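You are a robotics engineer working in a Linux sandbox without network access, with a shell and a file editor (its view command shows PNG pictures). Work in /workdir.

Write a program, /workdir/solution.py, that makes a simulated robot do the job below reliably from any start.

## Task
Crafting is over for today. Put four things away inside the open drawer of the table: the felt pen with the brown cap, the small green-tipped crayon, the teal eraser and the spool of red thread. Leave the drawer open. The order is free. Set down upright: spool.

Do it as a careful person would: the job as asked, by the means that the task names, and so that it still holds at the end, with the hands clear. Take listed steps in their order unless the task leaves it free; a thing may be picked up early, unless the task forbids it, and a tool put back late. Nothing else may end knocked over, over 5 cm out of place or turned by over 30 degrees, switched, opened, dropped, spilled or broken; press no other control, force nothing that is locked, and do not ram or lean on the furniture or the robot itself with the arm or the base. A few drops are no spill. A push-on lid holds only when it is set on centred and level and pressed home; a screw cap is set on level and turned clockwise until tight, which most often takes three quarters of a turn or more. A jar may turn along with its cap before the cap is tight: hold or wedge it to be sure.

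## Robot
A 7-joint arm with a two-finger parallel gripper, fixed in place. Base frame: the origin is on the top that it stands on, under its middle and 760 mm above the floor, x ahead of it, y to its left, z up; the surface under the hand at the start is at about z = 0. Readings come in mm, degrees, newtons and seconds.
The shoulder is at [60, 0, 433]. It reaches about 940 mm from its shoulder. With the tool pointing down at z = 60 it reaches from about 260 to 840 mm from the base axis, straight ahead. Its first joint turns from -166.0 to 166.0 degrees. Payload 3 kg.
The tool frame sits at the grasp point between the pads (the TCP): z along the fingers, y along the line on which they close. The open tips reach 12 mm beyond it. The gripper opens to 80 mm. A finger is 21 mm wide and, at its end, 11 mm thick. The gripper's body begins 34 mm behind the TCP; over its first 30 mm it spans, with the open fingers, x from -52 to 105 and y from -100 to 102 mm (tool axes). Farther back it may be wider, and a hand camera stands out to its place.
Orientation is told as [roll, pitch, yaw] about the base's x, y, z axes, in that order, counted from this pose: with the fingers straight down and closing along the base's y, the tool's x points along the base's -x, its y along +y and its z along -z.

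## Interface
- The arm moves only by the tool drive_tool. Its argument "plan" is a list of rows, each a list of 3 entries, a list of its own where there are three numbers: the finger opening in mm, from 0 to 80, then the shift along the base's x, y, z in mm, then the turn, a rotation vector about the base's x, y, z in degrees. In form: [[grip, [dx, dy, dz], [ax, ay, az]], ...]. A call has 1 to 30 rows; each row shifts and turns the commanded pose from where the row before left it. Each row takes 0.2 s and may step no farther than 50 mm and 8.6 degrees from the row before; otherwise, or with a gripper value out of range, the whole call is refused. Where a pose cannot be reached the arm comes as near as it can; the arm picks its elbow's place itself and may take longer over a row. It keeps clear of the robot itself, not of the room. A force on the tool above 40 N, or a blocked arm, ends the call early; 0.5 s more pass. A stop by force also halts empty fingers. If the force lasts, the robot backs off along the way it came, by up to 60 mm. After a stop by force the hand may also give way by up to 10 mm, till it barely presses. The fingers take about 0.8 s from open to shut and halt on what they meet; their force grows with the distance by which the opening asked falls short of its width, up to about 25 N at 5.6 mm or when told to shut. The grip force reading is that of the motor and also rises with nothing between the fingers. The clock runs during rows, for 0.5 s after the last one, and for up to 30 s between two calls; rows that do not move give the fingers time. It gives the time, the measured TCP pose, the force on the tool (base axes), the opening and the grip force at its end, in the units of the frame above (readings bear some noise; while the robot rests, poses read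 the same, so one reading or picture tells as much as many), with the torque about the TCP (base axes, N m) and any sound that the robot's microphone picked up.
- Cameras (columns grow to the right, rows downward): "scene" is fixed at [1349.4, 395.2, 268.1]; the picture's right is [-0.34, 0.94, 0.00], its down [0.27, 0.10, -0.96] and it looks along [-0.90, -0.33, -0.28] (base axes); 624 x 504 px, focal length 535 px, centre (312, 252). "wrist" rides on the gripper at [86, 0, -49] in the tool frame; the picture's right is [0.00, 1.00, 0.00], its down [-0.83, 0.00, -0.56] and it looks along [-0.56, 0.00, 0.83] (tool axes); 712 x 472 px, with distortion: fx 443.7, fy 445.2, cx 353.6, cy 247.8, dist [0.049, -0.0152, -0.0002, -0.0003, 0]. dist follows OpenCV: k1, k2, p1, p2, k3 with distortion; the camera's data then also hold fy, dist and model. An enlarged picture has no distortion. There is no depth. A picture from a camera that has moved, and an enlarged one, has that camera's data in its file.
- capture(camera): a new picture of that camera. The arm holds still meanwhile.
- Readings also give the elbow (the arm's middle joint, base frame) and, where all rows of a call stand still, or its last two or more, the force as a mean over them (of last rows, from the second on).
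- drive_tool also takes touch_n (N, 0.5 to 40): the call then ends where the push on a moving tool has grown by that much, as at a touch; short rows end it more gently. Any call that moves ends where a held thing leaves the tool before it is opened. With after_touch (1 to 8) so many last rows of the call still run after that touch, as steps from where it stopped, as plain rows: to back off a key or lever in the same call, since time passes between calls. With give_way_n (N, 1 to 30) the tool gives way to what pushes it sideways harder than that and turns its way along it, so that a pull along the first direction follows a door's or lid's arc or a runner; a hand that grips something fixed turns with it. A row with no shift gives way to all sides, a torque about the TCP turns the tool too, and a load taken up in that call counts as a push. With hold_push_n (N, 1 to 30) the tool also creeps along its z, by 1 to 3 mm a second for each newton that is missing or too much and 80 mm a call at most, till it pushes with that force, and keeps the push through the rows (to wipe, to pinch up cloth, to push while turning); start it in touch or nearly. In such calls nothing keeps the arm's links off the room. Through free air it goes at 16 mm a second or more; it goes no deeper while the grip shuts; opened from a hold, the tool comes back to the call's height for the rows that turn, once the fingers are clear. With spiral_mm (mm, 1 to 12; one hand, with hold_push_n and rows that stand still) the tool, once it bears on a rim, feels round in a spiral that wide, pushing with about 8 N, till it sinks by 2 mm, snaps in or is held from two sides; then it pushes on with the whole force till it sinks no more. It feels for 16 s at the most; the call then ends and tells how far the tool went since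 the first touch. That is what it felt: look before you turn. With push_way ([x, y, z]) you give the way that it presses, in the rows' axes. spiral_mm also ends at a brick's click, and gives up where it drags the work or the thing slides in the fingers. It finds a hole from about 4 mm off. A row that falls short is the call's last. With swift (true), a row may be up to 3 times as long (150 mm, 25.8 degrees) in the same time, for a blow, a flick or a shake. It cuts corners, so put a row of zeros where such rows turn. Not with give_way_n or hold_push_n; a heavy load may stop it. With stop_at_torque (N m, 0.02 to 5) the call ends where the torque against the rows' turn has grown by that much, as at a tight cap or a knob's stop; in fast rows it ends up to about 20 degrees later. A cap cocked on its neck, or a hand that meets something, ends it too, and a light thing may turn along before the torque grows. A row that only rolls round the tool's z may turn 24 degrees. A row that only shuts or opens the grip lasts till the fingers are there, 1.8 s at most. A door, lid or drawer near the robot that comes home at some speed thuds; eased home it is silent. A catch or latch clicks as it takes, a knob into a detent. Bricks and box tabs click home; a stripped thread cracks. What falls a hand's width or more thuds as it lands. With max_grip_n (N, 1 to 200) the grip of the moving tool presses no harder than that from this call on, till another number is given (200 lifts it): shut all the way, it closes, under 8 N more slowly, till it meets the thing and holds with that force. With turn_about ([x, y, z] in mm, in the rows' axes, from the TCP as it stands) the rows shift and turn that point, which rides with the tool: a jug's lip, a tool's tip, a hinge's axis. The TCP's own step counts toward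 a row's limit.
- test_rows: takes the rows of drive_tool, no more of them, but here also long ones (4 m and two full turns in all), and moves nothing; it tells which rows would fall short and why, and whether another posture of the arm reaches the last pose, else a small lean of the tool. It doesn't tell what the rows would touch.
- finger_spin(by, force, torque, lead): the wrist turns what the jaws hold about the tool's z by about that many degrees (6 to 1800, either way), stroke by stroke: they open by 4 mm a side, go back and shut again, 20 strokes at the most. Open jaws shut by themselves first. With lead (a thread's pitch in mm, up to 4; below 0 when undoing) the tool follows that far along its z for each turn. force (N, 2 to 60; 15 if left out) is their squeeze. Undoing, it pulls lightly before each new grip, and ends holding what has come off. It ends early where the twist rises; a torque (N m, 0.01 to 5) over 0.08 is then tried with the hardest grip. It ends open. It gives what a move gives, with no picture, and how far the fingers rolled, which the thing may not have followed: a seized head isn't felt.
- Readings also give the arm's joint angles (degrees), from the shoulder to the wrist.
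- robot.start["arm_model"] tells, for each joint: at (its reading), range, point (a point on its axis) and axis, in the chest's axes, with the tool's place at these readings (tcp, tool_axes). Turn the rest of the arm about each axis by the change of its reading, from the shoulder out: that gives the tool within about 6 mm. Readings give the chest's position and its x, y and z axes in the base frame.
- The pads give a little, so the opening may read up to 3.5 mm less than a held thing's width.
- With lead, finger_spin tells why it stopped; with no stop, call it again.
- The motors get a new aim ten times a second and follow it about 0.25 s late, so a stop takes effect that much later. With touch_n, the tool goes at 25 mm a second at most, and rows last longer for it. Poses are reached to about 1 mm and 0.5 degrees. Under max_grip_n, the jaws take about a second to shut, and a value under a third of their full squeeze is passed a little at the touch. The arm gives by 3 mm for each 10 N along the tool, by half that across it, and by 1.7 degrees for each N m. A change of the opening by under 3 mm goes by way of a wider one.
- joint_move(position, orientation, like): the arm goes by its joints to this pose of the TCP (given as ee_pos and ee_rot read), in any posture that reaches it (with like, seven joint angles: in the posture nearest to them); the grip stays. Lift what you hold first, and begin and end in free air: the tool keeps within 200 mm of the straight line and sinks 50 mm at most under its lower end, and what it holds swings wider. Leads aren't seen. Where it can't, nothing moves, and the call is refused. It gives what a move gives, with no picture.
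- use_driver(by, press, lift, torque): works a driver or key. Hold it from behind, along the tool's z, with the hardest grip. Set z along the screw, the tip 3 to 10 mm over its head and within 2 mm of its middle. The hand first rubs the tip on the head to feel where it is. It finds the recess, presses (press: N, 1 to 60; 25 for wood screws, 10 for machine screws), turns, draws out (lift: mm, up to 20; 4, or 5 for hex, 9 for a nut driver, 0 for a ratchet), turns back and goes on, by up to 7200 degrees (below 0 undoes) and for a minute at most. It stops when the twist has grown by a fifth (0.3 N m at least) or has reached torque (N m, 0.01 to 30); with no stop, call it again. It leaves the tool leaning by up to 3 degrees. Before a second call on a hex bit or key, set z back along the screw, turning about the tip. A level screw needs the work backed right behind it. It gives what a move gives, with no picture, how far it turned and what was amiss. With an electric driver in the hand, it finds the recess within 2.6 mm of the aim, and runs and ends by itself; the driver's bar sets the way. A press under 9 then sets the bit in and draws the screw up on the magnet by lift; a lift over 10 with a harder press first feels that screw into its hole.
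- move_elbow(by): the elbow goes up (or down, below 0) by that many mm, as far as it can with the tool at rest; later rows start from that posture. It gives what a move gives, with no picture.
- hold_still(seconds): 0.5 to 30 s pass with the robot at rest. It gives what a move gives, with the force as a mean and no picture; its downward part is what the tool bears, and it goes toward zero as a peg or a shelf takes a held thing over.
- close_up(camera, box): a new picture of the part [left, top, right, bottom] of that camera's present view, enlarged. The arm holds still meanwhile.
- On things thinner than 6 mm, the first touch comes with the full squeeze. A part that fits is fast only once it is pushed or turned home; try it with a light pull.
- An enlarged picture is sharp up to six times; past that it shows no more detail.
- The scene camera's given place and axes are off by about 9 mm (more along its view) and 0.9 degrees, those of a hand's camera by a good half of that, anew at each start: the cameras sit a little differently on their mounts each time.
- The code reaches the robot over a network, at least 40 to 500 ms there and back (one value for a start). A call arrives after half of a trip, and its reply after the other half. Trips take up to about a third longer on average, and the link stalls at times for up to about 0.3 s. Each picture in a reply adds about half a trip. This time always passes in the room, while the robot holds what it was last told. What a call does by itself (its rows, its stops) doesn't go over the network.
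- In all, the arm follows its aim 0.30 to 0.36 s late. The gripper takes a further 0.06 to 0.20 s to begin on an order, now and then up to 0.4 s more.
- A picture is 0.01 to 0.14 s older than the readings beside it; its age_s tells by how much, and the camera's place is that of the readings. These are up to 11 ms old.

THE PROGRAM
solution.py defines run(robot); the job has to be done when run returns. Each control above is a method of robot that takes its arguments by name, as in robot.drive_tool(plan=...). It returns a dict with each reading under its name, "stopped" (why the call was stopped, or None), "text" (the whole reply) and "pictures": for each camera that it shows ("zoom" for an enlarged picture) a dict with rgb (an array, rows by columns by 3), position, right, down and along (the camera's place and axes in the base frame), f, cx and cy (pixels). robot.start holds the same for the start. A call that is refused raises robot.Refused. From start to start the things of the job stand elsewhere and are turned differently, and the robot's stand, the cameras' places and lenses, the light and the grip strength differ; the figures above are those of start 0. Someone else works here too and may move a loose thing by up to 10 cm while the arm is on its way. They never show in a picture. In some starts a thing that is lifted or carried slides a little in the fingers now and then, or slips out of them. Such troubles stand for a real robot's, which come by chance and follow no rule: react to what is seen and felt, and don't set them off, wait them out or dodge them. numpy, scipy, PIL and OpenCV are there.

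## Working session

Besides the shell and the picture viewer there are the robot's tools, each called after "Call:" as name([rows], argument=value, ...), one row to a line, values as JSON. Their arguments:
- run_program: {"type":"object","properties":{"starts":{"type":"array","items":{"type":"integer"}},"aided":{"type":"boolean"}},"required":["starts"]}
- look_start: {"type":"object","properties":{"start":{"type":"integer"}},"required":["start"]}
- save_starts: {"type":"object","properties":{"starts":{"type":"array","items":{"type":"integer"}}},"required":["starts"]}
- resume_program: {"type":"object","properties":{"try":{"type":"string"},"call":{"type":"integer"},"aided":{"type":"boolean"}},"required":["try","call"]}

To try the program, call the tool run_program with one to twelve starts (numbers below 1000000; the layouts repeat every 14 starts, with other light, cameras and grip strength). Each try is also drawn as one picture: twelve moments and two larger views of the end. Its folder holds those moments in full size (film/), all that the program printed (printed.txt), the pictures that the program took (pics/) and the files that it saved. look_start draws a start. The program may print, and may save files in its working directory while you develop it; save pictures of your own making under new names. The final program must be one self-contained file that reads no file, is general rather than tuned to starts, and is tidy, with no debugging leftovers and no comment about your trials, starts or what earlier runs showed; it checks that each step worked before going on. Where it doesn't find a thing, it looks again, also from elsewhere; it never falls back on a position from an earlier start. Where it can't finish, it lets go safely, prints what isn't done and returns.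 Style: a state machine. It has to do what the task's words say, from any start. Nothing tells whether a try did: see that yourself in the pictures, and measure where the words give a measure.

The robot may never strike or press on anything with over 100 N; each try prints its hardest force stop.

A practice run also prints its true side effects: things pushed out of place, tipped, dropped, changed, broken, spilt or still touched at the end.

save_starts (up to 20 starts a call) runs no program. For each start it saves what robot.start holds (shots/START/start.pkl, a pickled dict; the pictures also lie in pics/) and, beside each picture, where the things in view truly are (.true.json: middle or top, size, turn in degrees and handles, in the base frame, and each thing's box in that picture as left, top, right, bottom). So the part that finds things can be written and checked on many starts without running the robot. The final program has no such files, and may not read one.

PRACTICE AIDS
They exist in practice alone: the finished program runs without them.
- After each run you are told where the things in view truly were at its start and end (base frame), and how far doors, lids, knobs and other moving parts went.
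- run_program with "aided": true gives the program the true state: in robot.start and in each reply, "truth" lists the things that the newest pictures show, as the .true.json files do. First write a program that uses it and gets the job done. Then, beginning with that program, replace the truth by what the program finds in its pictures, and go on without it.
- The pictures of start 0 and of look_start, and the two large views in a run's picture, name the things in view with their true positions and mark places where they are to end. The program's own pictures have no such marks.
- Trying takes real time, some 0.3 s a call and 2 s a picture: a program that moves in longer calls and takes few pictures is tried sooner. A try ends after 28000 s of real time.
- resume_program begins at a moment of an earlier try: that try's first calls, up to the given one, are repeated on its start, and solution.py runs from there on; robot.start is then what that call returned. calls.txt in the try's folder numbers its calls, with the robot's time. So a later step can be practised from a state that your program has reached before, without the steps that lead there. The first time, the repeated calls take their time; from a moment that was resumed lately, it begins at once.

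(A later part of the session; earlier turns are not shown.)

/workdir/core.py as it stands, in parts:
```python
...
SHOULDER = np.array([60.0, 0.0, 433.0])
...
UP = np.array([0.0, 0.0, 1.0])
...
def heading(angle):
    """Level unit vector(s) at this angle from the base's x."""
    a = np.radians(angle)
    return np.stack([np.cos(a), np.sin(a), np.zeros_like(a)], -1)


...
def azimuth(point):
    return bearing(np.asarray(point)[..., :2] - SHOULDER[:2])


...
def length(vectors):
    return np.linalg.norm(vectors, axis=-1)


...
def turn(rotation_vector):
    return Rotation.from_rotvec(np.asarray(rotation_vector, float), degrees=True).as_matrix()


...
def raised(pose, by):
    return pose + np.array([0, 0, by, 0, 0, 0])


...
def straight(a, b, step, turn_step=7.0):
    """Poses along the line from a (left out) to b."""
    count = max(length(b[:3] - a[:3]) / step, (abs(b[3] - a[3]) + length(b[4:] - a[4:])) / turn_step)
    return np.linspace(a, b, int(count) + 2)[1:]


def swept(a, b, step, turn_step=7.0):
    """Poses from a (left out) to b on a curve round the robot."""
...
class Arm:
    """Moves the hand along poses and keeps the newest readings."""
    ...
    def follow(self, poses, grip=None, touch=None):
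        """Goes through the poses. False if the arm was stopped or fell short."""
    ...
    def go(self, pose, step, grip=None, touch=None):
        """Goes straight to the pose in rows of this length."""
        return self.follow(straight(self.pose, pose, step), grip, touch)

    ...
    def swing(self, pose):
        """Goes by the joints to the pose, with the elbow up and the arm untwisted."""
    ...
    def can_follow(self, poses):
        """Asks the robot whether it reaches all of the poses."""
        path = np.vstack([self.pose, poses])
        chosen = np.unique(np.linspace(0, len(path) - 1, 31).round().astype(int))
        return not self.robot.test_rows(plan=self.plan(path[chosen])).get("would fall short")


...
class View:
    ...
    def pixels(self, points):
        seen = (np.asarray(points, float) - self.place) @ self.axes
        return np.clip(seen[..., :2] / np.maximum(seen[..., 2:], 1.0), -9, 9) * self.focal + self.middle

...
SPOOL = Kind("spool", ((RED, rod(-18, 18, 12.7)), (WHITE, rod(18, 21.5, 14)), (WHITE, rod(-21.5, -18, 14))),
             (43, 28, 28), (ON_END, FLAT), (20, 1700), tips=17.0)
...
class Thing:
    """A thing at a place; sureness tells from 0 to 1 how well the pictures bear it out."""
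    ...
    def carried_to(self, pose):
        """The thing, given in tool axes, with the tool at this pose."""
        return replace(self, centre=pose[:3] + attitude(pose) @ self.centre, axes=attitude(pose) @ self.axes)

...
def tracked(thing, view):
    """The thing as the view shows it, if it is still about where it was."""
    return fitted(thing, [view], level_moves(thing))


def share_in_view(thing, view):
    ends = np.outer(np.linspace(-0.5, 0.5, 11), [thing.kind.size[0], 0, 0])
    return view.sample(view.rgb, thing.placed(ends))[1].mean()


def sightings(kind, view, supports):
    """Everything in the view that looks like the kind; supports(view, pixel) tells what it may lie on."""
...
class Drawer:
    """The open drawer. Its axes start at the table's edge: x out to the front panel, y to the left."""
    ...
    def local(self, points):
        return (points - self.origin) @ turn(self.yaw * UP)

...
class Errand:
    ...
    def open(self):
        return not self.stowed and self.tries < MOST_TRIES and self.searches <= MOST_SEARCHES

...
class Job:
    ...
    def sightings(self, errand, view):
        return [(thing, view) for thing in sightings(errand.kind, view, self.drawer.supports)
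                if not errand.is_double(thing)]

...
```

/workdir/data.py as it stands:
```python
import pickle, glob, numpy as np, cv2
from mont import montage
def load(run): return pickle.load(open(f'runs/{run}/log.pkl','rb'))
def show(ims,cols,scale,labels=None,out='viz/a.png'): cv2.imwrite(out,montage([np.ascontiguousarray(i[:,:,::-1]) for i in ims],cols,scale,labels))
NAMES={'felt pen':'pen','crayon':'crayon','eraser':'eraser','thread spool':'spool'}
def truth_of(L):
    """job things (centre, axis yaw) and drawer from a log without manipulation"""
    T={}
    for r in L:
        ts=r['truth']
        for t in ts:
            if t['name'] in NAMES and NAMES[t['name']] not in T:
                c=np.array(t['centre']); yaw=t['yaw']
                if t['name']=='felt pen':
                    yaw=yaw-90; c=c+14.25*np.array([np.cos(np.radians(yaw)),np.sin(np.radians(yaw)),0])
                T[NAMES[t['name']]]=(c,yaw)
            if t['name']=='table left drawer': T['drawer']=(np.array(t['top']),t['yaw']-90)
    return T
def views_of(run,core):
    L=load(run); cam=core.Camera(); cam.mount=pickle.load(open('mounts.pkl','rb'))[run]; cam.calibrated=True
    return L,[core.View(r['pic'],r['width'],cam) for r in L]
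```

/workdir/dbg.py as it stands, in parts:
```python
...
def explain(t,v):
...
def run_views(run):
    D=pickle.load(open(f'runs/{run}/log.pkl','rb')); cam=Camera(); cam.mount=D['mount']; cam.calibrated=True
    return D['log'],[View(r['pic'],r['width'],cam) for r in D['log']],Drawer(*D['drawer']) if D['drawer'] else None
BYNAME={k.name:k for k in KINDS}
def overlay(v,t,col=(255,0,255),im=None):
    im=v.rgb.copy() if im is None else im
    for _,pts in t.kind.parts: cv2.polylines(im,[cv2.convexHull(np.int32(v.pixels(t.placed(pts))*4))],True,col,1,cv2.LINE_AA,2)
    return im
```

```bash
cd /workdir; ls runs/011_start11 runs/011_start11/film; grep -n "" runs/011_start11/calls.txt | sed -n 68,100p | cut -c1-250; tail -12 runs/011_start11/trace.txt | cut -c1-250
```

```text
runs/011_start11:
calls.txt
film
film.png
log.pkl
pics
printed.txt
solution.py
trace.txt

runs/011_start11/film:
00_0s.png
01_18s.png
02_44s.png
03_91s.png
04_114s.png
05_139s.png
06_181s.png
07_223s.png
08_269s.png
09_326s.png
10_382s.png
11_434s.png
68:68 162.4 s drive_tool
69:69 164.9 s drive_tool
70:70 165.0 s capture
71:71 168.5 s drive_tool
72:72 171.0 s drive_tool
73:73 172.0 s drive_tool
74:74 172.2 s capture
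75:75 174.4 s drive_tool
76:76 181.2 s drive_tool
77:77 181.3 s capture
78:78 183.6 s drive_tool
79:79 183.7 s capture
80:80 184.7 s test_rows
81:81 197.7 s drive_tool
82:82 200.2 s drive_tool
83:83 200.3 s capture
84:84 204.0 s drive_tool
85:85 206.3 s drive_tool
86:86 207.4 s drive_tool
87:87 207.5 s capture
88:88 208.9 s drive_tool
89:89 210.9 s drive_tool
90:90 211.0 s capture
91:91 214.3 s drive_tool
92:92 215.7 s drive_tool
93:93 222.5 s drive_tool
94:94 225.3 s drive_tool
95:95 225.4 s capture
96:96 227.4 s drive_tool
97:97 227.6 s capture
98:98 231.1 s drive_tool
99:99 231.2 s capture
100:100 232.2 s test_rows
   keys {'stops so far': '1, the hardest at 40 N'}
   pic 63 [ 249.4 -347.2  221.4   90.3   -7.1   -0.2]
inspect -> LOCATE t 422.4 cpu 0.9 crayon [ 276.  -146.4 -108.8] yaw 106  s 0.40 w 0.2 j [ -27   -1  -35  160  -15   14 -139]
   keys {'stops so far': '1, the hardest at 40 N'}
   pic 64 [ 311.9 -207.3  125.1  119.8   -6.    -3.4]
   keys {'stops so far': '1, the hardest at 40 N'}
   pic 65 [ 213.6 -286.3  164.6   89.9   -0.2   -0.2]
locate -> CHOOSE t 427.7 cpu 1.7 crayon [ 215.  -154.3 -108.9] yaw 175  s 0.65 w 0.2 j [ -66    4    4  168   -2    6 -150]
choose -> FINISH t 427.7 cpu 0.0  w 0.2 j [ -66    4    4  168   -2    6 -150]
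   keys {'stops so far': '1, the hardest at 40 N'}
   keys {'stops so far': '1, the hardest at 40 N'}
finish -> DONE t 433.7 cpu 0.0  w 80.0 j [ -65   -5    4  152    0   32 -150]
```

```bash
cd /workdir; python3 - <<'E'
from dbg import *
L,V,D=run_views('011_start11')
for i,r in enumerate(L): print(i,r['tag'],r['kind'],r['pose'].round(0))
E
```

```text
0 survey None [-70. 358. 430. 110.  -0.   0.]
1 survey None [ 73. 380. 430.  88. -22.   1.]
2 survey None [215. 347. 430.  66.   0.   0.]
3 survey None [334. 264. 430.  44. -15.  16.]
4 survey None [413. 142. 430.  22.  -0.   0.]
5 survey None [440.   0. 430.  -0.   0.  22.]
6 survey None [ 412. -142.  430.  -22.    0.    0.]
7 survey None [ 334. -264.  430.  -44.   16.   16.]
8 survey None [ 214. -346.  430.  -66.    0.   -0.]
9 survey None [  73. -380.  429.  -88.   22.    1.]
10 survey None [ -70. -357.  430. -110.    0.    0.]
11 survey None [ 250. -196.  240.  -90.   21.   -0.]
12 survey None [ 254. -350.  219.   90.   -7.    0.]
13 locate felt pen [625. 182. 188.  90.  -0.   0.]
14 locate felt pen [688. 253. 172. 180.  -0.  -0.]
15 approach felt pen [624. 244.  99. 143.   0.   0.]
16 grip felt pen [625. 244.  30. 143.   0.  -0.]
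17 carry felt pen [624. 244.  74. 143.   0.  -0.]
18 carry felt pen [ 291. -251.   74.  -60.   -0.   -0.]
19 set_down felt pen [ 290. -253.  -99.  -60.    0.    0.]
20 inspect felt pen [ 250. -193.  240.  -90.   21.   -0.]
21 inspect felt pen [ 249. -346.  221.   90.   -7.   -0.]
22 locate crayon [539.  57. 171.  90.   0.  -0.]
23 locate crayon [611. 117. 170. 180.   0.   0.]
24 locate eraser [392.  42. 173. 165.   0.   0.]
25 locate eraser [382. -29. 186. 120.   6.   4.]
26 approach eraser [334.  57.  83. -40.  -0.  -0.]
27 grip eraser [334.  58.  13. -40.  -0.   0.]
28 locate eraser [391.  42. 173. 165.  -0.   0.]
29 locate eraser [359. -94. 262. 135.   5.   5.]
30 approach eraser [267.  -8.  82. -53.  16.  12.]
31 grip eraser [252.  10.  16. -54.  16.  12.]
32 carry eraser [258.  10.  76. -54.  16.  12.]
33 locate eraser [ 347. -121.  185.  150.    3.    6.]
34 locate eraser [395. -77. 278. 165.   0.   0.]
35 locate eraser [ 314. -204.  267.  105.    7.    2.]
36 approach eraser [266. -43.  83.  92.  -0.  -0.]
37 grip eraser [267. -44.  13.  91.   0.  -0.]
38 carry eraser [287. -47.  73.  91.   0.  -0.]
39 carry eraser [ 304. -191.   73.   80.    0.   -0.]
40 set_down eraser [ 304. -191. -100.   80.    0.   -0.]
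41 inspect eraser [ 250. -346.  221.   90.   -7.   -0.]
42 inspect eraser [ 249. -195.  238.  -90.   21.   -0.]
43 locate spool [514. 124. 190. -60.  -0.   0.]
44 locate spool [492.  38. 187.  30.   0.   0.]
45 approach spool [543.  71.  99.  60.   0.  -0.]
46 grip spool [545.  72.  28.  60.   0.  -0.]
47 carry spool [545.  72.  88.  60.   0.  -0.]
48 carry spool [ 324. -259.   90.  -60.    0.    0.]
49 set_down spool [ 325. -259.  -84.  -60.    0.    0.]
50 locate spool [ 360. -197.  144. -120.    6.   -3.]
51 locate spool [ 287. -319.  143.   60.   -6.    4.]
52 locate crayon [521.  64. 169.  60.  -0.   0.]
53 locate crayon [604.  88. 172. 150.   0.   0.]
54 approach crayon [552. 114.  88. 177.  -0.  -0.]
55 locate crayon [613. 117. 175. 180.   0.   0.]
56 locate crayon [551.  56. 170.  90.   0.  -0.]
57 approach crayon [551. 117.  83. 178.   0.  -0.]
58 grip crayon [550. 118.  13. 178.  -0.   0.]
59 carry crayon [551. 117.  73. 178.  -0.   0.]
60 carry crayon [288. -69.  73. -63.   0.   0.]
61 set_down crayon [ 276. -146.   12.  -73.    0.    0.]
62 inspect crayon [ 249. -194.  239.  -90.   21.   -0.]
63 inspect crayon [ 249. -347.  221.   90.   -7.   -0.]
64 locate crayon [ 312. -207.  125.  120.   -6.   -3.]
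65 locate crayon [ 214. -286.  165.   90.   -0.   -0.]
```

```bash
cd /workdir; python3 - <<'E'
from dbg import *
L,V,D=run_views('011_start11')
ims=[V[i].rgb for i in (29,30,31,32,60,61)]
ims+= [cv2.resize(cv2.imread(f'runs/011_start11/film/{n}.png')[:,:,::-1],(712,472)) for n in ('06_181s','07_223s','11_434s')]
show(ims,3,0.7)
E
grep -n "grip -> CARRY t 208\|approach -> GRIP t 200\|carry -> SET_DOWN t 395\|set_down -> LET_GO t 400" runs/011_start11/trace.txt
```

```text
67:approach -> GRIP t 200.2 cpu 6.5 eraser [242.9  23.2   6.2] yaw -54  s 0.81 w 39.8 j [-18  22  18 166  66   9 -14]
75:grip -> CARRY t 208.9 cpu 0.1 eraser [242.9  23.2   6.2] yaw -54  s 0.81 w 21.1 j [-48  55  39 158  67 -21 -27]
199:carry -> SET_DOWN t 395.2 cpu 0.1 crayon [550.1 116.8   4.1] yaw -2  s 0.40 w 6.8 j [-105   50   50  163 -115   41  118]
203:set_down -> LET_GO t 400.4 cpu 0.1 crayon [550.1 116.8   4.1] yaw -2  s 0.40 w 6.8 j [-120   67   43  153 -123   50  109]
```

View /workdir/viz/a.png

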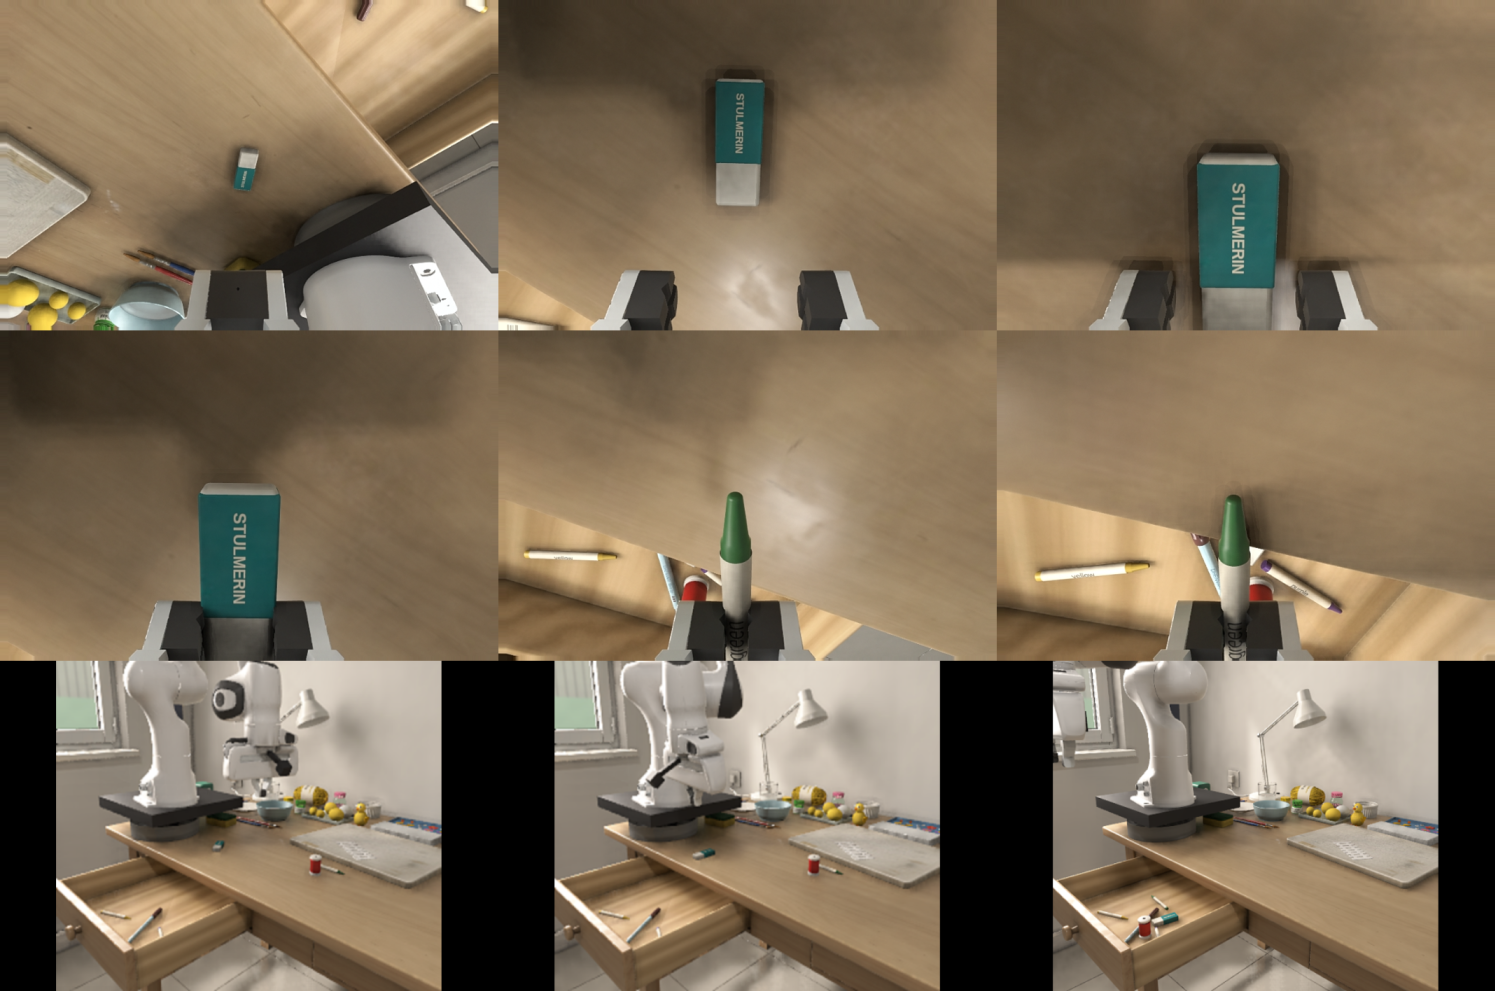

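```bash
cd /workdir; python3 - <<'E'
from dbg import *
ims=[];lab=[]
for run,name,key in (('011_start8','eraser','eraser'),('011_start7','eraser','eraser'),('011_start13','felt pen','pen')):
    L,V,D=run_views(run)
    T=truth_of(L[:13]); 
    if key not in T: T=truth_of(L)
    c,yaw=T[key]; k=BYNAME[name]
    t=Thing(k,c,turn(yaw*UP))
    print(run,c,yaw)
    for i,v in enumerate(V[:13]):
        s=share_in_view(t,v)
        if s>0:
            tt=tracked(t,v)
            print(i,s,v.pixels(c).round(),'%.2f'%tt.sureness,explain(tt,v),[(x.centre.round(),round(x.sureness,2)) for x in sightings(k,v,D.supports)])
            ims.append(overlay(v,t)); lab.append(f'{run} {i}')
show(ims,3,0.7,lab)
E
```

```text
011_start8 [781.   7.   6.] 164.0
4 1.0 [165. 284.] 0.00 lvl 0.16 in 0.73 spill 0.26 tint -0.12 warm -0.15 br 5.5 HUE | lvl 0.25 in 0.42 spill 1.00 tint -0.00 warm 0.00 br 5.6 ok []
6 1.0 [564. 279.] 0.00 lvl 0.16 in 0.69 spill 0.34 tint -0.10 warm -0.14 br 5.4 HUE | lvl 0.25 in 0.49 spill 1.00 tint 0.01 warm 0.04 br 5.6 ok []
011_start7 [648. 480.   6.] -146.0
2 1.0 [ 99. 283.] 0.71 lvl 0.32 in 0.81 spill 0.11 tint -0.20 warm -0.22 br 5.0 ok | lvl 0.53 in 0.60 spill 1.00 tint 0.01 warm 0.06 br 5.3 ok []
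4 1.0 [500. 308.] 0.00 lvl 0.17 in 0.80 spill 0.19 tint -0.09 warm -0.11 br 5.2 HUE | lvl 0.25 in 0.45 spill 1.00 tint 0.01 warm 0.06 br 5.3 ok []
011_start13 [295.89 -47.98  21.  ] -172.0
3 0.2727272727272727 [152. -39.] 0.80 - | lvl 0.17 in 0.84 spill 0.06 tint -0.07 warm -0.07 br 5.4 ok []
5 0.8181818181818182 [306.  69.] 0.73 lvl 0.34 in 0.88 spill 0.14 tint 0.25 warm 0.41 br 4.5 ok | lvl 0.18 in 0.82 spill 0.05 tint -0.08 warm -0.08 br 5.4 ok []
7 0.7272727272727273 [478.  37.] 0.62 lvl 0.32 in 0.84 spill 0.24 tint 0.19 warm 0.37 br 4.3 ok | lvl 0.17 in 0.80 spill 0.10 tint -0.08 warm -0.06 br 5.2 ok []
```

View /workdir/viz/a.png

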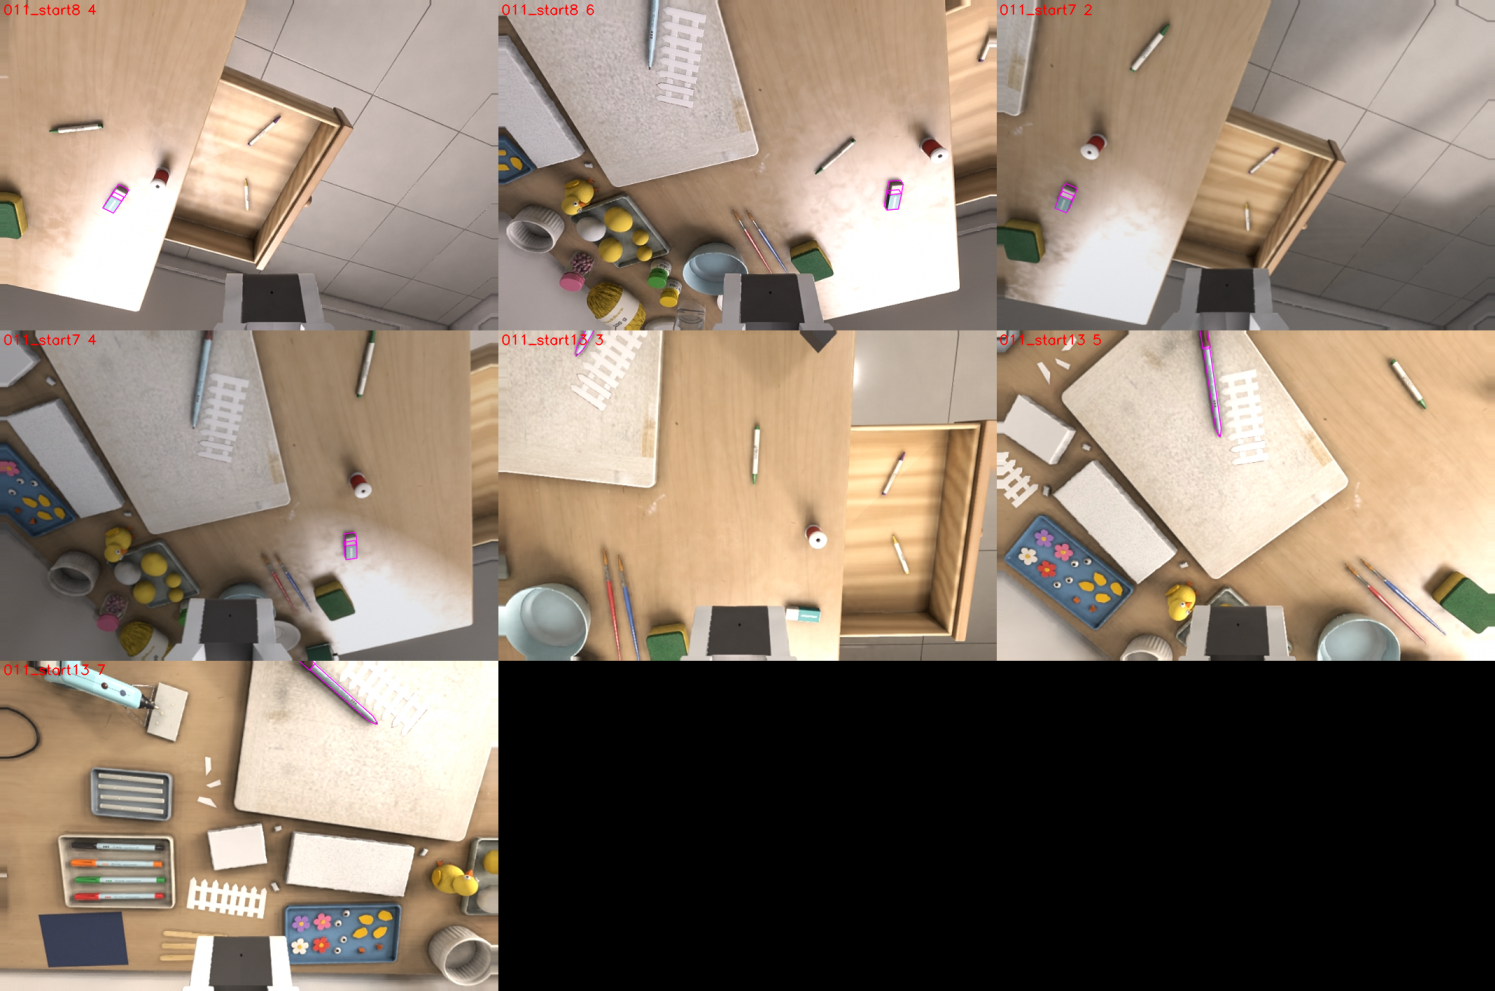

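```bash
cd /workdir; python3 - <<'E'
from dbg import *
import glob,json,collections
P=collections.defaultdict(list)
for run in sorted(glob.glob('runs/007_*'))+['runs/011_start13']:
    run=run[5:]
    L=load(run); L=L['log'] if isinstance(L,dict) else L
    T=truth_of(L)
    top,yaw=T['drawer']
    d=Drawer(np.zeros(3),yaw); 
    d=Drawer(top*[1,1,0]-heading(yaw)*0,yaw)
    seen={}
    for r in L[:13]:
        for t in r['truth']: seen.setdefault(t['name'],t)
    print(run,'robot at',d.local(np.zeros(3)).round(),{k:(int(length(v[0][:2]-SHOULDER[:2])),int(azimuth(v[0]))) for k,v in T.items()})
    for n,t in seen.items():
        c=np.array(t.get('centre',t.get('top')))
        P[n].append((d.local(c),t.get('size')))
for n,v in P.items():
    a=np.array([x[0] for x in v]); print(n,len(v),a.min(0).round(),a.max(0).round(),v[0][1])
E
```

```text
007_start0 robot at [-200.  650.    0.] {'pen': (325, -48), 'drawer': (622, 18), 'crayon': (555, 5), 'eraser': (404, -1), 'spool': (462, 4)}
007_start1 robot at [-200.  600.    0.] {'pen': (271, -2), 'drawer': (608, 68), 'crayon': (368, 64), 'eraser': (498, 45), 'spool': (627, 51)}
007_start11 robot at [-200. -250.    0.] {'pen': (614, 23), 'drawer': (275, -46), 'crayon': (505, 13), 'eraser': (279, 11), 'spool': (489, 8)}
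007_start13 robot at [-200.  549.    0.] {'pen': (240, -11), 'drawer': (562, 70), 'crayon': (350, 46), 'eraser': (635, 53), 'spool': (491, 57)}
007_start2 robot at [-200.  650.    0.] {'pen': (367, -95), 'drawer': (627, -30), 'crayon': (479, -59), 'eraser': (406, -47), 'spool': (482, -49)}
007_start3 robot at [-200.  650.    0.] {'pen': (367, -95), 'drawer': (627, -30), 'crayon': (638, -52), 'eraser': (392, -51), 'spool': (289, -61)}
007_start4 robot at [-200.  650.    0.] {'pen': (306, 4), 'drawer': (654, 66), 'crayon': (548, 59), 'eraser': (729, 52), 'spool': (374, 41)}
007_start5 robot at [-200.  650.    0.] {'pen': (306, 4), 'drawer': (654, 66), 'crayon': (396, 38), 'eraser': (576, 48), 'spool': (685, 55)}
007_start6 robot at [-200.  650.    0.] {'pen': (306, 4), 'drawer': (654, 66), 'crayon': (385, 62), 'eraser': (552, 56), 'spool': (494, 47)}
007_start7 robot at [-200.  750.    0.] {'pen': (388, 14), 'drawer': (748, 63), 'crayon': (416, 47), 'eraser': (759, 39), 'spool': (601, 41)}
007_start8 robot at [-200.  700.    0.] {'pen': (359, -42), 'drawer': (670, 17), 'crayon': (598, -7), 'eraser': (721, 0), 'spool': (634, 7)}
007_start9 robot at [-200.  750.    0.] {'pen': (388, 14), 'drawer': (748, 63), 'crayon': (704, 51), 'eraser': (632, 57), 'spool': (459, 42)}
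011_start13 robot at [-200.  549.    0.] {'pen': (240, -11), 'drawer': (562, 70), 'crayon': (350, 46), 'eraser': (635, 53), 'spool': (491, 57)}
felt pen 13 [-452.  363.   21.] [-451.  363.   21.] [9.0, 9.0, 143.0]
table left drawer 13 [   0.    0. -113.] [   0.    0. -113.] [380.0, 280.0]
crayon 13 [-316.  -25.    4.] [-108.  302.    4.] [92.0, 8.0, 8.0]
eraser 13 [-319. -122.    6.] [-110.  217.    6.] [62.0, 22.0, 12.0]
thread spool 13 [-275.  -66.   22.] [-114.  331.   22.] [28.0, 28.0, 43.0]
card fence 13 [-450.  300.   16.] [-450.  301.   16.] [136.0, 60.0, 1.0]
bamboo board 12 [-512.  315.    8.] [-511.  316.    8.] [380.0, 280.0, 16.0]
pen cap 10 [-404.  426.   22.] [-404.  426.   22.] [11.0, 11.0, 42.0]
foam crumb 8 [-658.  448.    3.] [-658.  448.    3.] [13.0, 10.0, 6.0]
card offcut 12 [-615.  554.    0.] [-559.  564.    0.] [24.0, 8.0, 1.0]
small foam block 10 [-689.  514.   11.] [-688.  515.   11.] [90.0, 66.0, 22.0]
glue gun 10 [-452.  718.   53.] [-451.  719.   53.] [181.0, 27.0, 107.0]
hot glue stick 12 [-613.  684.    7.] [-445.  741.   98.] [7.0, 7.0, 100.0]
glue stick tray 10 [-605.  684.    8.] [-605.  685.    8.] [125.0, 75.0, 16.0]
glue gun trigger 8 [-454.  711.   29.] [-454.  711.   29.] None
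wire stand 5 [-470.  658.    9.] [-469.  659.    9.] None
left table drawer 13 [ 13.  -1. -90.] [ 13.   1. -90.] None
long foam slab 3 [-716.  330.   11.] [-715.  330.   11.] [200.0, 88.0, 22.0]
glue gun cord 8 [-501.  933.    6.] [-500.  934.    6.] None
sharpener crank 1 [-480. -468.   41.] [-480. -468.   41.] None
desk lamp 1 [-835. -251.  228.] [-835. -251.  228.] [170.0, 374.0, 456.0]
saucer 1 [-575. -265.   10.] [-575. -265.   10.] [150.0, 148.0, 20.0]
shavings tray 1 [-469. -408.   22.] [-469. -408.   22.] [56.0, 71.0, 31.0]
tumbler 1 [-725. -255.   46.] [-725. -255.   46.] [80.0, 78.0, 92.0]
pencil 1 [-650. -382.    3.] [-650. -382.    3.] [7.0, 8.0, 150.0]
paint jar lid 1 [-727. -155.   44.] [-727. -155.   44.] [40.0, 40.0, 12.0]
water bowl 1 [-585. -110.   25.] [-585. -110.   25.] [140.0, 136.0, 51.0]
paint jar 1 [-727. -155.   23.] [-727. -155.   23.] [46.0, 46.0, 46.0]
art brush 1 [-492. -105.    5.] [-492. -105.    5.] [225.0, 9.0, 10.0]
foam ball 1 [-695.   23.   20.] [-695.   23.   20.] [32.0, 32.0, 32.0]
foam egg 1 [-702.   85.   27.] [-702.   85.   27.] [46.0, 46.0, 55.0]
glue gun plug 5 [-709.  969.   45.] [-708.  970.   45.] [36.0, 54.0, 43.0]
```

```bash
cd /workdir; for r in runs/011_*; do echo $r; grep -B1 -A1 "joint_move refused" $r/trace.txt | cut -c1-150; done; python3 - <<'E'
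import pickle,glob
for f in sorted(glob.glob('shots/*/start.pkl'))[:14]:
    s=pickle.load(open(f,'rb')); print(f,s['ee_pos'],s['ee_rot'],s['joint angles'])
print(s['arm_model'])
E
```

```text
runs/011_start0
   joint_move refused it found no way there; nothing moved
   pic 0 [-69.7 356.9 430.4 109.9   0.2   0.2]
runs/011_start11
   joint_move refused it found no way there; nothing moved
   pic 0 [-70.  357.5 430.1 109.8  -0.1   0.1]
runs/011_start13
   joint_move refused it found no way there; nothing moved
   pic 0 [-69.5 357.1 430.8 110.    0.1   0.1]
--
   pic 33 [ 73.6 379.7 429.9  88.  -22.3   0.6]
   joint_move refused it found no way there; nothing moved
   pic 34 [-70.8 357.9 429.4 110.1   0.2   0.1]
runs/011_start2
   pic 9 [ 72.8 379.3 430.4  88.1 -21.8   0.7]
   joint_move refused it found no way there; nothing moved
   pic 10 [-69.8 357.4 429.5 110.1   0.   -0.1]
runs/011_start7
   joint_move refused it found no way there; nothing moved
   pic 0 [-70.6 357.  429.9 109.8  -0.1  -0.1]
runs/011_start8
   joint_move refused it found no way there; nothing moved
   pic 0 [-69.4 357.4 430.1 110.1   0.1   0.4]
--
   pic 54 [643.6 333.4 219.4 -59.9   5.8   3.5]
   joint_move refused it found no way there; nothing moved
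   pic 55 [-69.  357.9 429.3 110.    0.2   0.1]
shots/0/start.pkl [498.4, 3.9, 299.0] [0.0, 0.0, 0.0] [4.6, -6.3, -4.1, 147.9, -0.7, 38.3, 1.1]
shots/1/start.pkl [140.7, 519.5, 316.8] [0.0, 0.0, 0.0] [81.0, 5.1, 0.1, 130.5, 0.0, 44.4, 81.2]
shots/10/start.pkl [481.2, 60.5, 272.1] [0.0, 0.0, 0.0] [4.9, -4.5, 3.4, 151.1, 0.5, 33.4, 7.9]
shots/11/start.pkl [461.7, 149.2, 269.1] [0.0, 0.0, 0.0] [18.0, -3.6, 2.4, 150.7, 0.3, 32.9, 20.2]
shots/12/start.pkl [515.0, -106.1, 279.9] [0.0, 0.0, 0.0] [-13.0, 0.6, -0.1, 143.2, 0.0, 36.2, -13.1]
shots/13/start.pkl [227.2, 428.7, 280.4] [0.0, 0.0, 0.0] [67.2, -0.5, 1.5, 144.5, 0.0, 36.0, 68.7]
shots/2/start.pkl [513.9, -123.6, 286.7] [0.0, 0.0, 0.0] [-15.1, 0.2, -0.1, 142.4, 0.0, 37.4, -15.2]
shots/3/start.pkl [308.8, -361.7, 290.0] [0.0, 0.0, 0.0] [-55.1, -5.0, -0.4, 148.2, -0.1, 36.8, -55.5]
shots/4/start.pkl [364.9, 346.8, 227.7] [0.0, 0.0, 0.0] [48.7, 7.3, -0.1, 144.9, 0.0, 27.8, 48.7]
shots/5/start.pkl [411.0, 155.6, 232.8] [0.0, 0.0, 0.0] [20.6, -4.0, 3.4, 159.3, 0.6, 24.7, 23.5]
shots/6/start.pkl [391.6, 210.7, 232.5] [0.0, 0.0, 0.0] [29.8, -2.7, 2.7, 157.7, 0.3, 25.0, 32.2]
shots/7/start.pkl [146.3, 382.3, 249.4] [0.0, 0.0, 0.0] [74.3, -5.9, 3.0, 157.7, 0.7, 28.2, 76.7]
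shots/8/start.pkl [529.7, 88.9, 303.9] [0.0, 0.0, 0.0] [10.6, -0.7, 0.1, 140.4, 0.0, 40.4, 10.7]
shots/9/start.pkl [157.4, 419.6, 309.0] [0.0, 0.0, 0.0] [73.6, -8.8, 3.3, 148.9, 0.8, 39.9, 76.3]
{'at': [73.63, -8.79, 3.35, 148.89, 0.8, 39.89, 76.31], 'range': [[-164.0, 164.0], [-99.0, 99.0], [-164.0, 164.0], [6.0, 174.0], [-164.0, 164.0], [-33.0, 179.0], [-209.0, 119.0]], 'point': [[60.0, 0.0, 0.0], [60.0, 0.0, 0.0], [46.4, -46.3, 312.3], [64.7, 33.1, 324.9], [136.8, 334.1, 83.2], [136.8, 334.1, 83.2], [157.6, 419.6, -23.8]], 'axis': [[0.0, 0.0, 1.0], [-0.9595, 0.2819, 0.0], [-0.0431, -0.1467, 0.9882], [-0.9741, 0.2261, -0.0089], [0.1516, 0.6231, -0.7673], [-0.9716, 0.2365, 0.0], [-0.0001, 0.0, -1.0]], 'slides': [False, False, False, False, False, False, False], 'tcp': [157.6, 419.6, -123.8], 'tool_axes': [[-1.0, -0.0002, 0.0001], [-0.0002, 1.0, 0.0], [-0.0001, 0.0, -1.0]]}
```

View /workdir/runs/011_start11/film.png

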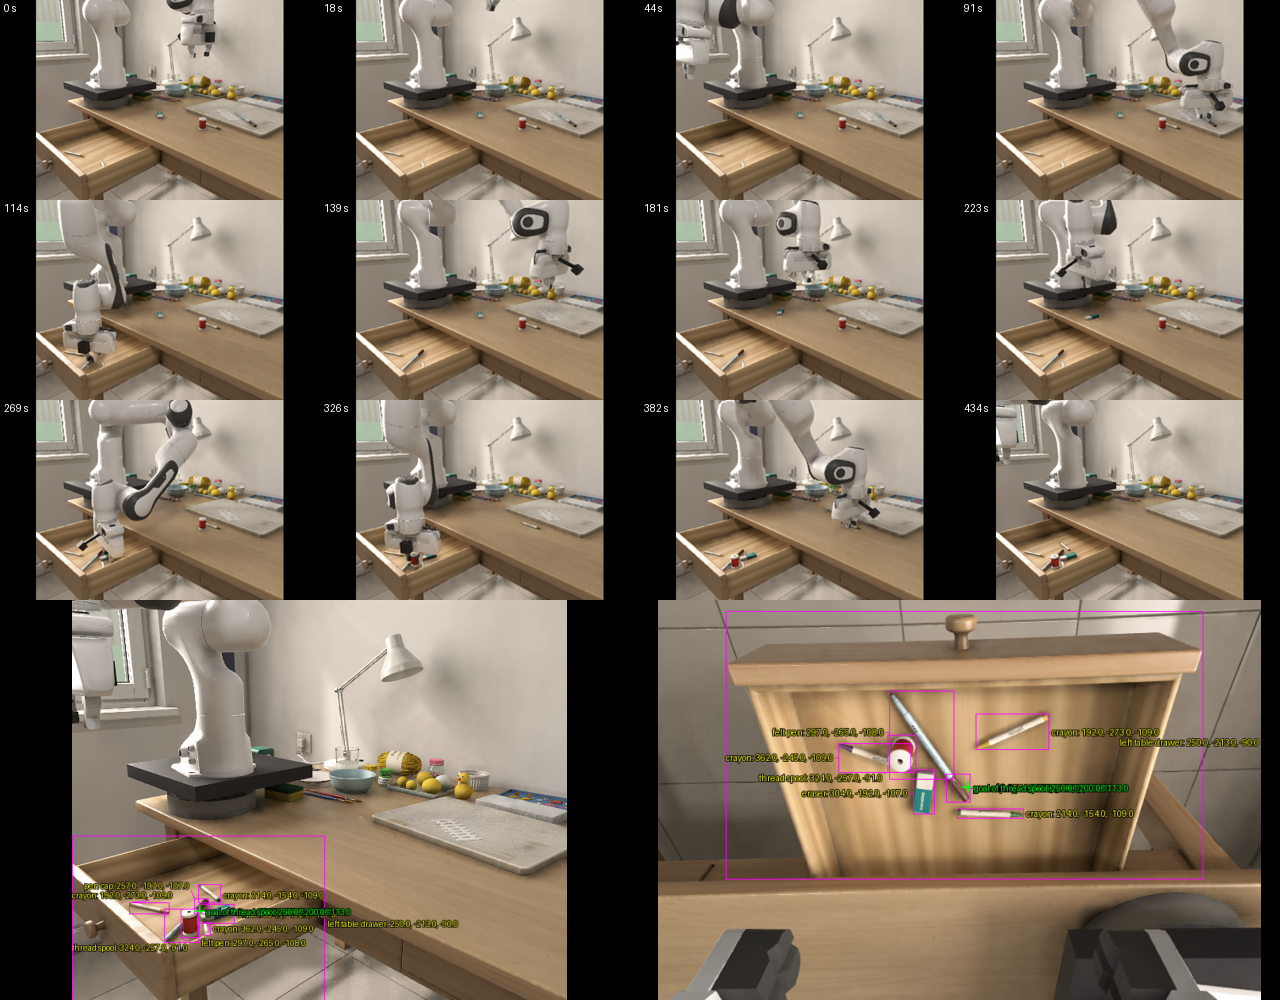

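```bash
cd /workdir; python3 - <<'E'
from dbg import *
ims=[];lab=[]
for run in ('011_start8','011_start0','011_start2'):
    L,V,D=run_views(run)
    for i,r in enumerate(L):
        if r['kind']=='spool' and r['tag'] in('grip','carry','set_down'):
            tr=[t for t in r['truth'] if t['name']=='thread spool']
            if r['held']: t=Thing(SPOOL,*r['held']).carried_to(r['pose'])
            else: t=Thing(SPOOL,*r['thing'])
            print(run,i,r['tag'],r['pose'],r['width'],t.centre,tr[0] if tr else None)
            ims.append(overlay(V[i],t)[200:,200:520]); lab.append(f'{run} {i}')
show(ims,4,1.1,lab)
E
```

```text
011_start8 84 grip [688.8   80.3   29.2   15.2   -0.37   0.21] 46.4 [690.5   79.29  21.5 ] {'name': 'thread spool', 'centre': [690.0, 78.0, 22.0], 'size': [28.0, 28.0, 43.0], 'yaw': 43.0, 'tilt': 0, 'foot_top_z': [0.0, 43.0]}
011_start8 85 carry [689.4   78.9   88.2   15.2   -0.37   0.21] 26.5 [690.76  79.23  80.29] {'name': 'thread spool', 'centre': [690.0, 79.0, 80.0], 'size': [28.0, 28.0, 43.0], 'yaw': 42.0, 'tilt': 1, 'foot_top_z': [58.0, 101.0]}
011_start8 86 carry [727.6  210.3   91.1  -69.5   -0.32  -0.01] 26.4 [728.1  208.91  83.21] {'name': 'thread spool', 'centre': [728.0, 209.0, 81.0], 'size': [28.0, 28.0, 43.0], 'yaw': -43.0, 'tilt': 0, 'foot_top_z': [59.0, 102.0]}
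011_start8 87 set_down [728.4  209.9  -77.5  -70.     0.22  -0.03] 26.4 [728.89 208.58 -85.4 ] {'name': 'thread spool', 'centre': [729.0, 209.0, -91.0], 'size': [28.0, 28.0, 43.0], 'yaw': -43.0, 'tilt': 0, 'foot_top_z': [-113.0, -70.0]}
011_start0 43 grip [521.8   41.7   29.3   29.8    0.07   0.27] 46.3 [521.55  41.37  21.5 ] {'name': 'thread spool', 'centre': [521.0, 40.0, 22.0], 'size': [28.0, 28.0, 43.0], 'yaw': 30.0, 'tilt': 0, 'foot_top_z': [0.0, 43.0]}
011_start0 44 carry [521.1   41.6   89.9   29.8    0.07   0.27] 26.9 [520.72  41.42  81.8 ] {'name': 'thread spool', 'centre': [520.0, 41.0, 82.0], 'size': [28.0, 28.0, 43.0], 'yaw': 30.0, 'tilt': 0, 'foot_top_z': [60.0, 104.0]}
011_start0 45 carry [581.3 271.   88.8  90.2  -0.2  -0.2] 26.9 [581.33 270.58  80.7 ] {'name': 'thread spool', 'centre': [581.0, 270.0, 81.0], 'size': [28.0, 28.0, 43.0], 'yaw': 91.0, 'tilt': 0, 'foot_top_z': [59.0, 102.0]}
011_start0 46 set_down [582.5 271.  -83.5  90.2   0.3   0. ] 26.9 [582.5  270.65 -91.6 ] {'name': 'thread spool', 'centre': [582.0, 270.0, -91.0], 'size': [28.0, 28.0, 43.0], 'yaw': 91.0, 'tilt': 0, 'foot_top_z': [-113.0, -70.0]}
011_start2 37 grip [ 374.2  -366.     29.7   120.     -0.1     0.17] 46.3 [ 373.27 -364.31   21.5 ] {'name': 'thread spool', 'centre': [374.0, -366.0, 22.0], 'size': [28.0, 28.0, 43.0], 'yaw': 115.0, 'tilt': 0, 'foot_top_z': [0.0, 43.0]}
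011_start2 38 carry [ 373.3  -365.4    89.5   120.     -0.1     0.17] 26.6 [ 372.31 -363.74   81.3 ] {'name': 'thread spool', 'centre': [373.0, -365.0, 81.0], 'size': [28.0, 28.0, 43.0], 'yaw': 115.0, 'tilt': 0, 'foot_top_z': [60.0, 103.0]}
011_start2 39 carry [ 605.9 -216.5   89.1   45.5    0.    -0. ] 26.6 [ 607.25 -215.12   80.9 ] {'name': 'thread spool', 'centre': [606.0, -216.0, 81.0], 'size': [28.0, 28.0, 43.0], 'yaw': 41.0, 'tilt': 0, 'foot_top_z': [59.0, 102.0]}
011_start2 40 set_down [ 603.1  -219.1   -83.     45.     -0.     -0.14] 26.6 [ 604.48 -217.74  -91.2 ] {'name': 'thread spool', 'centre': [604.0, -219.0, -91.0], 'size': [28.0, 28.0, 43.0], 'yaw': 40.0, 'tilt': 0, 'foot_top_z': [-113.0, -70.0]}
```

View /workdir/viz/a.png

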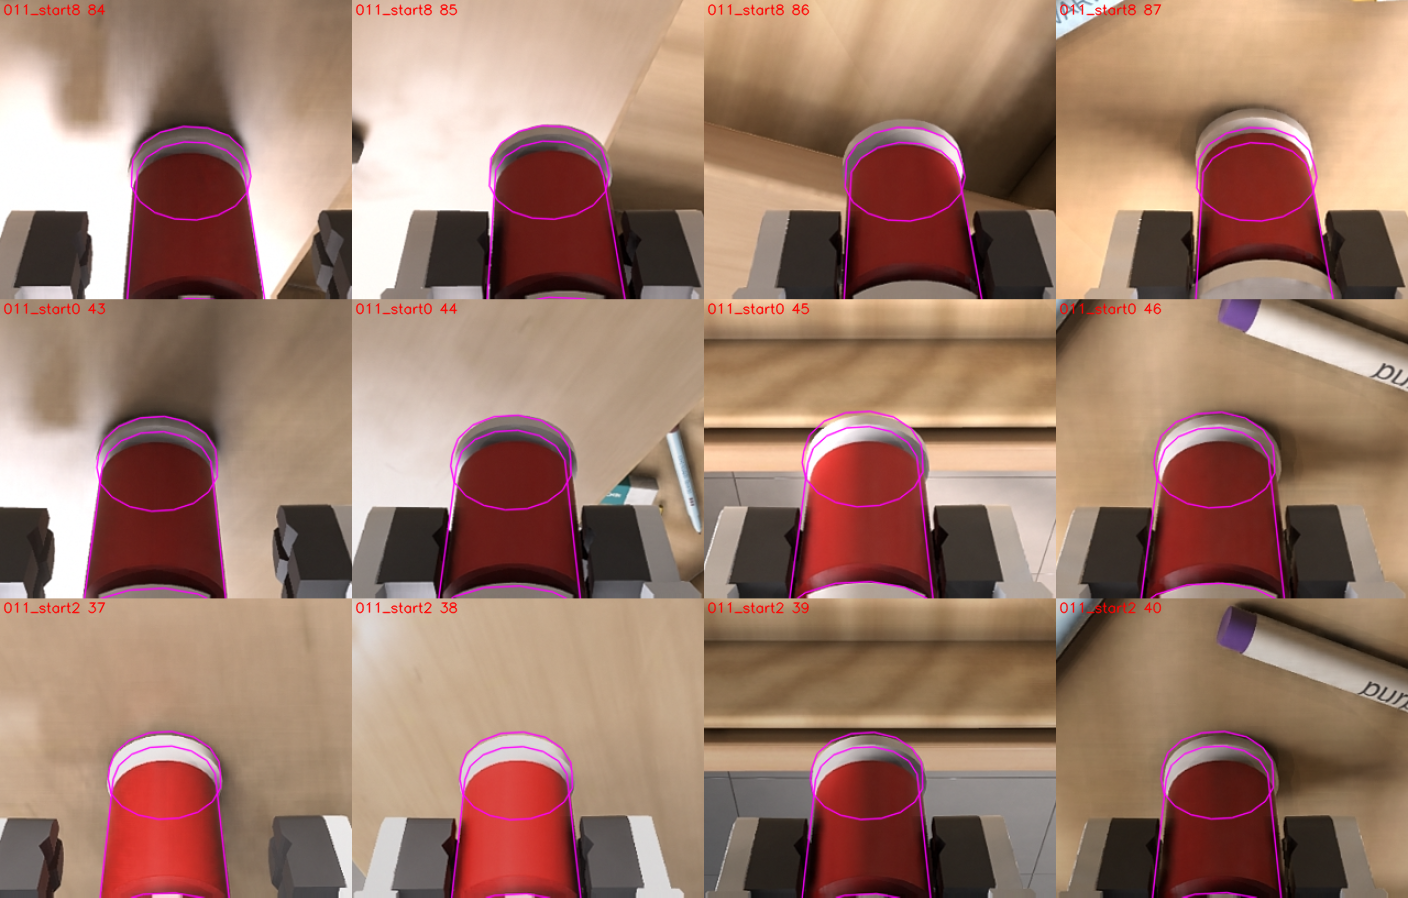

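```bash
cd /workdir; grep -n "" runs/011_start11/calls.txt | awk -F: '$1>=185 && $1<=215' | tr '\n' ';'; cat > /tmp/probe.py <<'E'

def run(robot):
    np.set_printoptions(precision=1,suppress=True,linewidth=200)
    a=Arm(robot)
    def P(t): print(t,a.reading['clock'],a.pose,np.int32(a.reading['joint angles']),a.reading['elbow'],a.width,(a.reading['stopped'] or '')[:80])
    P('start')
    a.reading=robot.move_elbow(by=300); P('elbow'); print(a.reading['text'][:300])
    a.reading=robot.move_elbow(by=300); P('elbow')
    a.grip=0
    a.follow(swept(a.pose,np.array([420,-70,90,-60,0,0.]),25)); P('out')
    a.reading=robot.move_elbow(by=300); P('elbow')
    print(a.swing(a.pose)); P('swing')
    t=np.array([256,-279,73,-90,0,0.])
    print(a.can_follow(np.vstack([straight(a.pose,t,25),raised(t,-170)])))
    a.follow(straight(a.pose,t,25)); P('above')
    a.reading=robot.move_elbow(by=300); P('elbow')
    a.go(raised(t,-150),10); P('down')
    a.go(t,10); P('up')
    print(a.swing(t)); P('swing')
    a.go(raised(t,-150),10); P('down')
E
cat core.py /tmp/probe.py > solution.py
```

```text
185:185 415.4 s drive_tool;186:186 415.5 s capture;187:187 422.4 s drive_tool;188:188 422.5 s capture;189:189 425.2 s drive_tool;190:190 425.3 s capture;191:191 427.7 s drive_tool;192:192 427.8 s capture;193:193 430.7 s drive_tool;194:194 431.9 s joint_move;195:195 433.7 s drive_tool;
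```

```bash
cd /workdir; grep -n "" runs/011_start11/calls.txt | awk -F: '$1>=174 && $1<=184' | tr '\n' ';'
```

```text
174:174 393.2 s drive_tool;175:175 395.2 s drive_tool;176:176 395.3 s capture;177:177 400.4 s drive_tool;178:178 400.6 s capture;179:179 401.8 s drive_tool;180:180 403.4 s drive_tool;181:181 405.6 s drive_tool;182:182 408.5 s drive_tool;183:183 411.0 s drive_tool;184:184 413.6 s joint_move;
```

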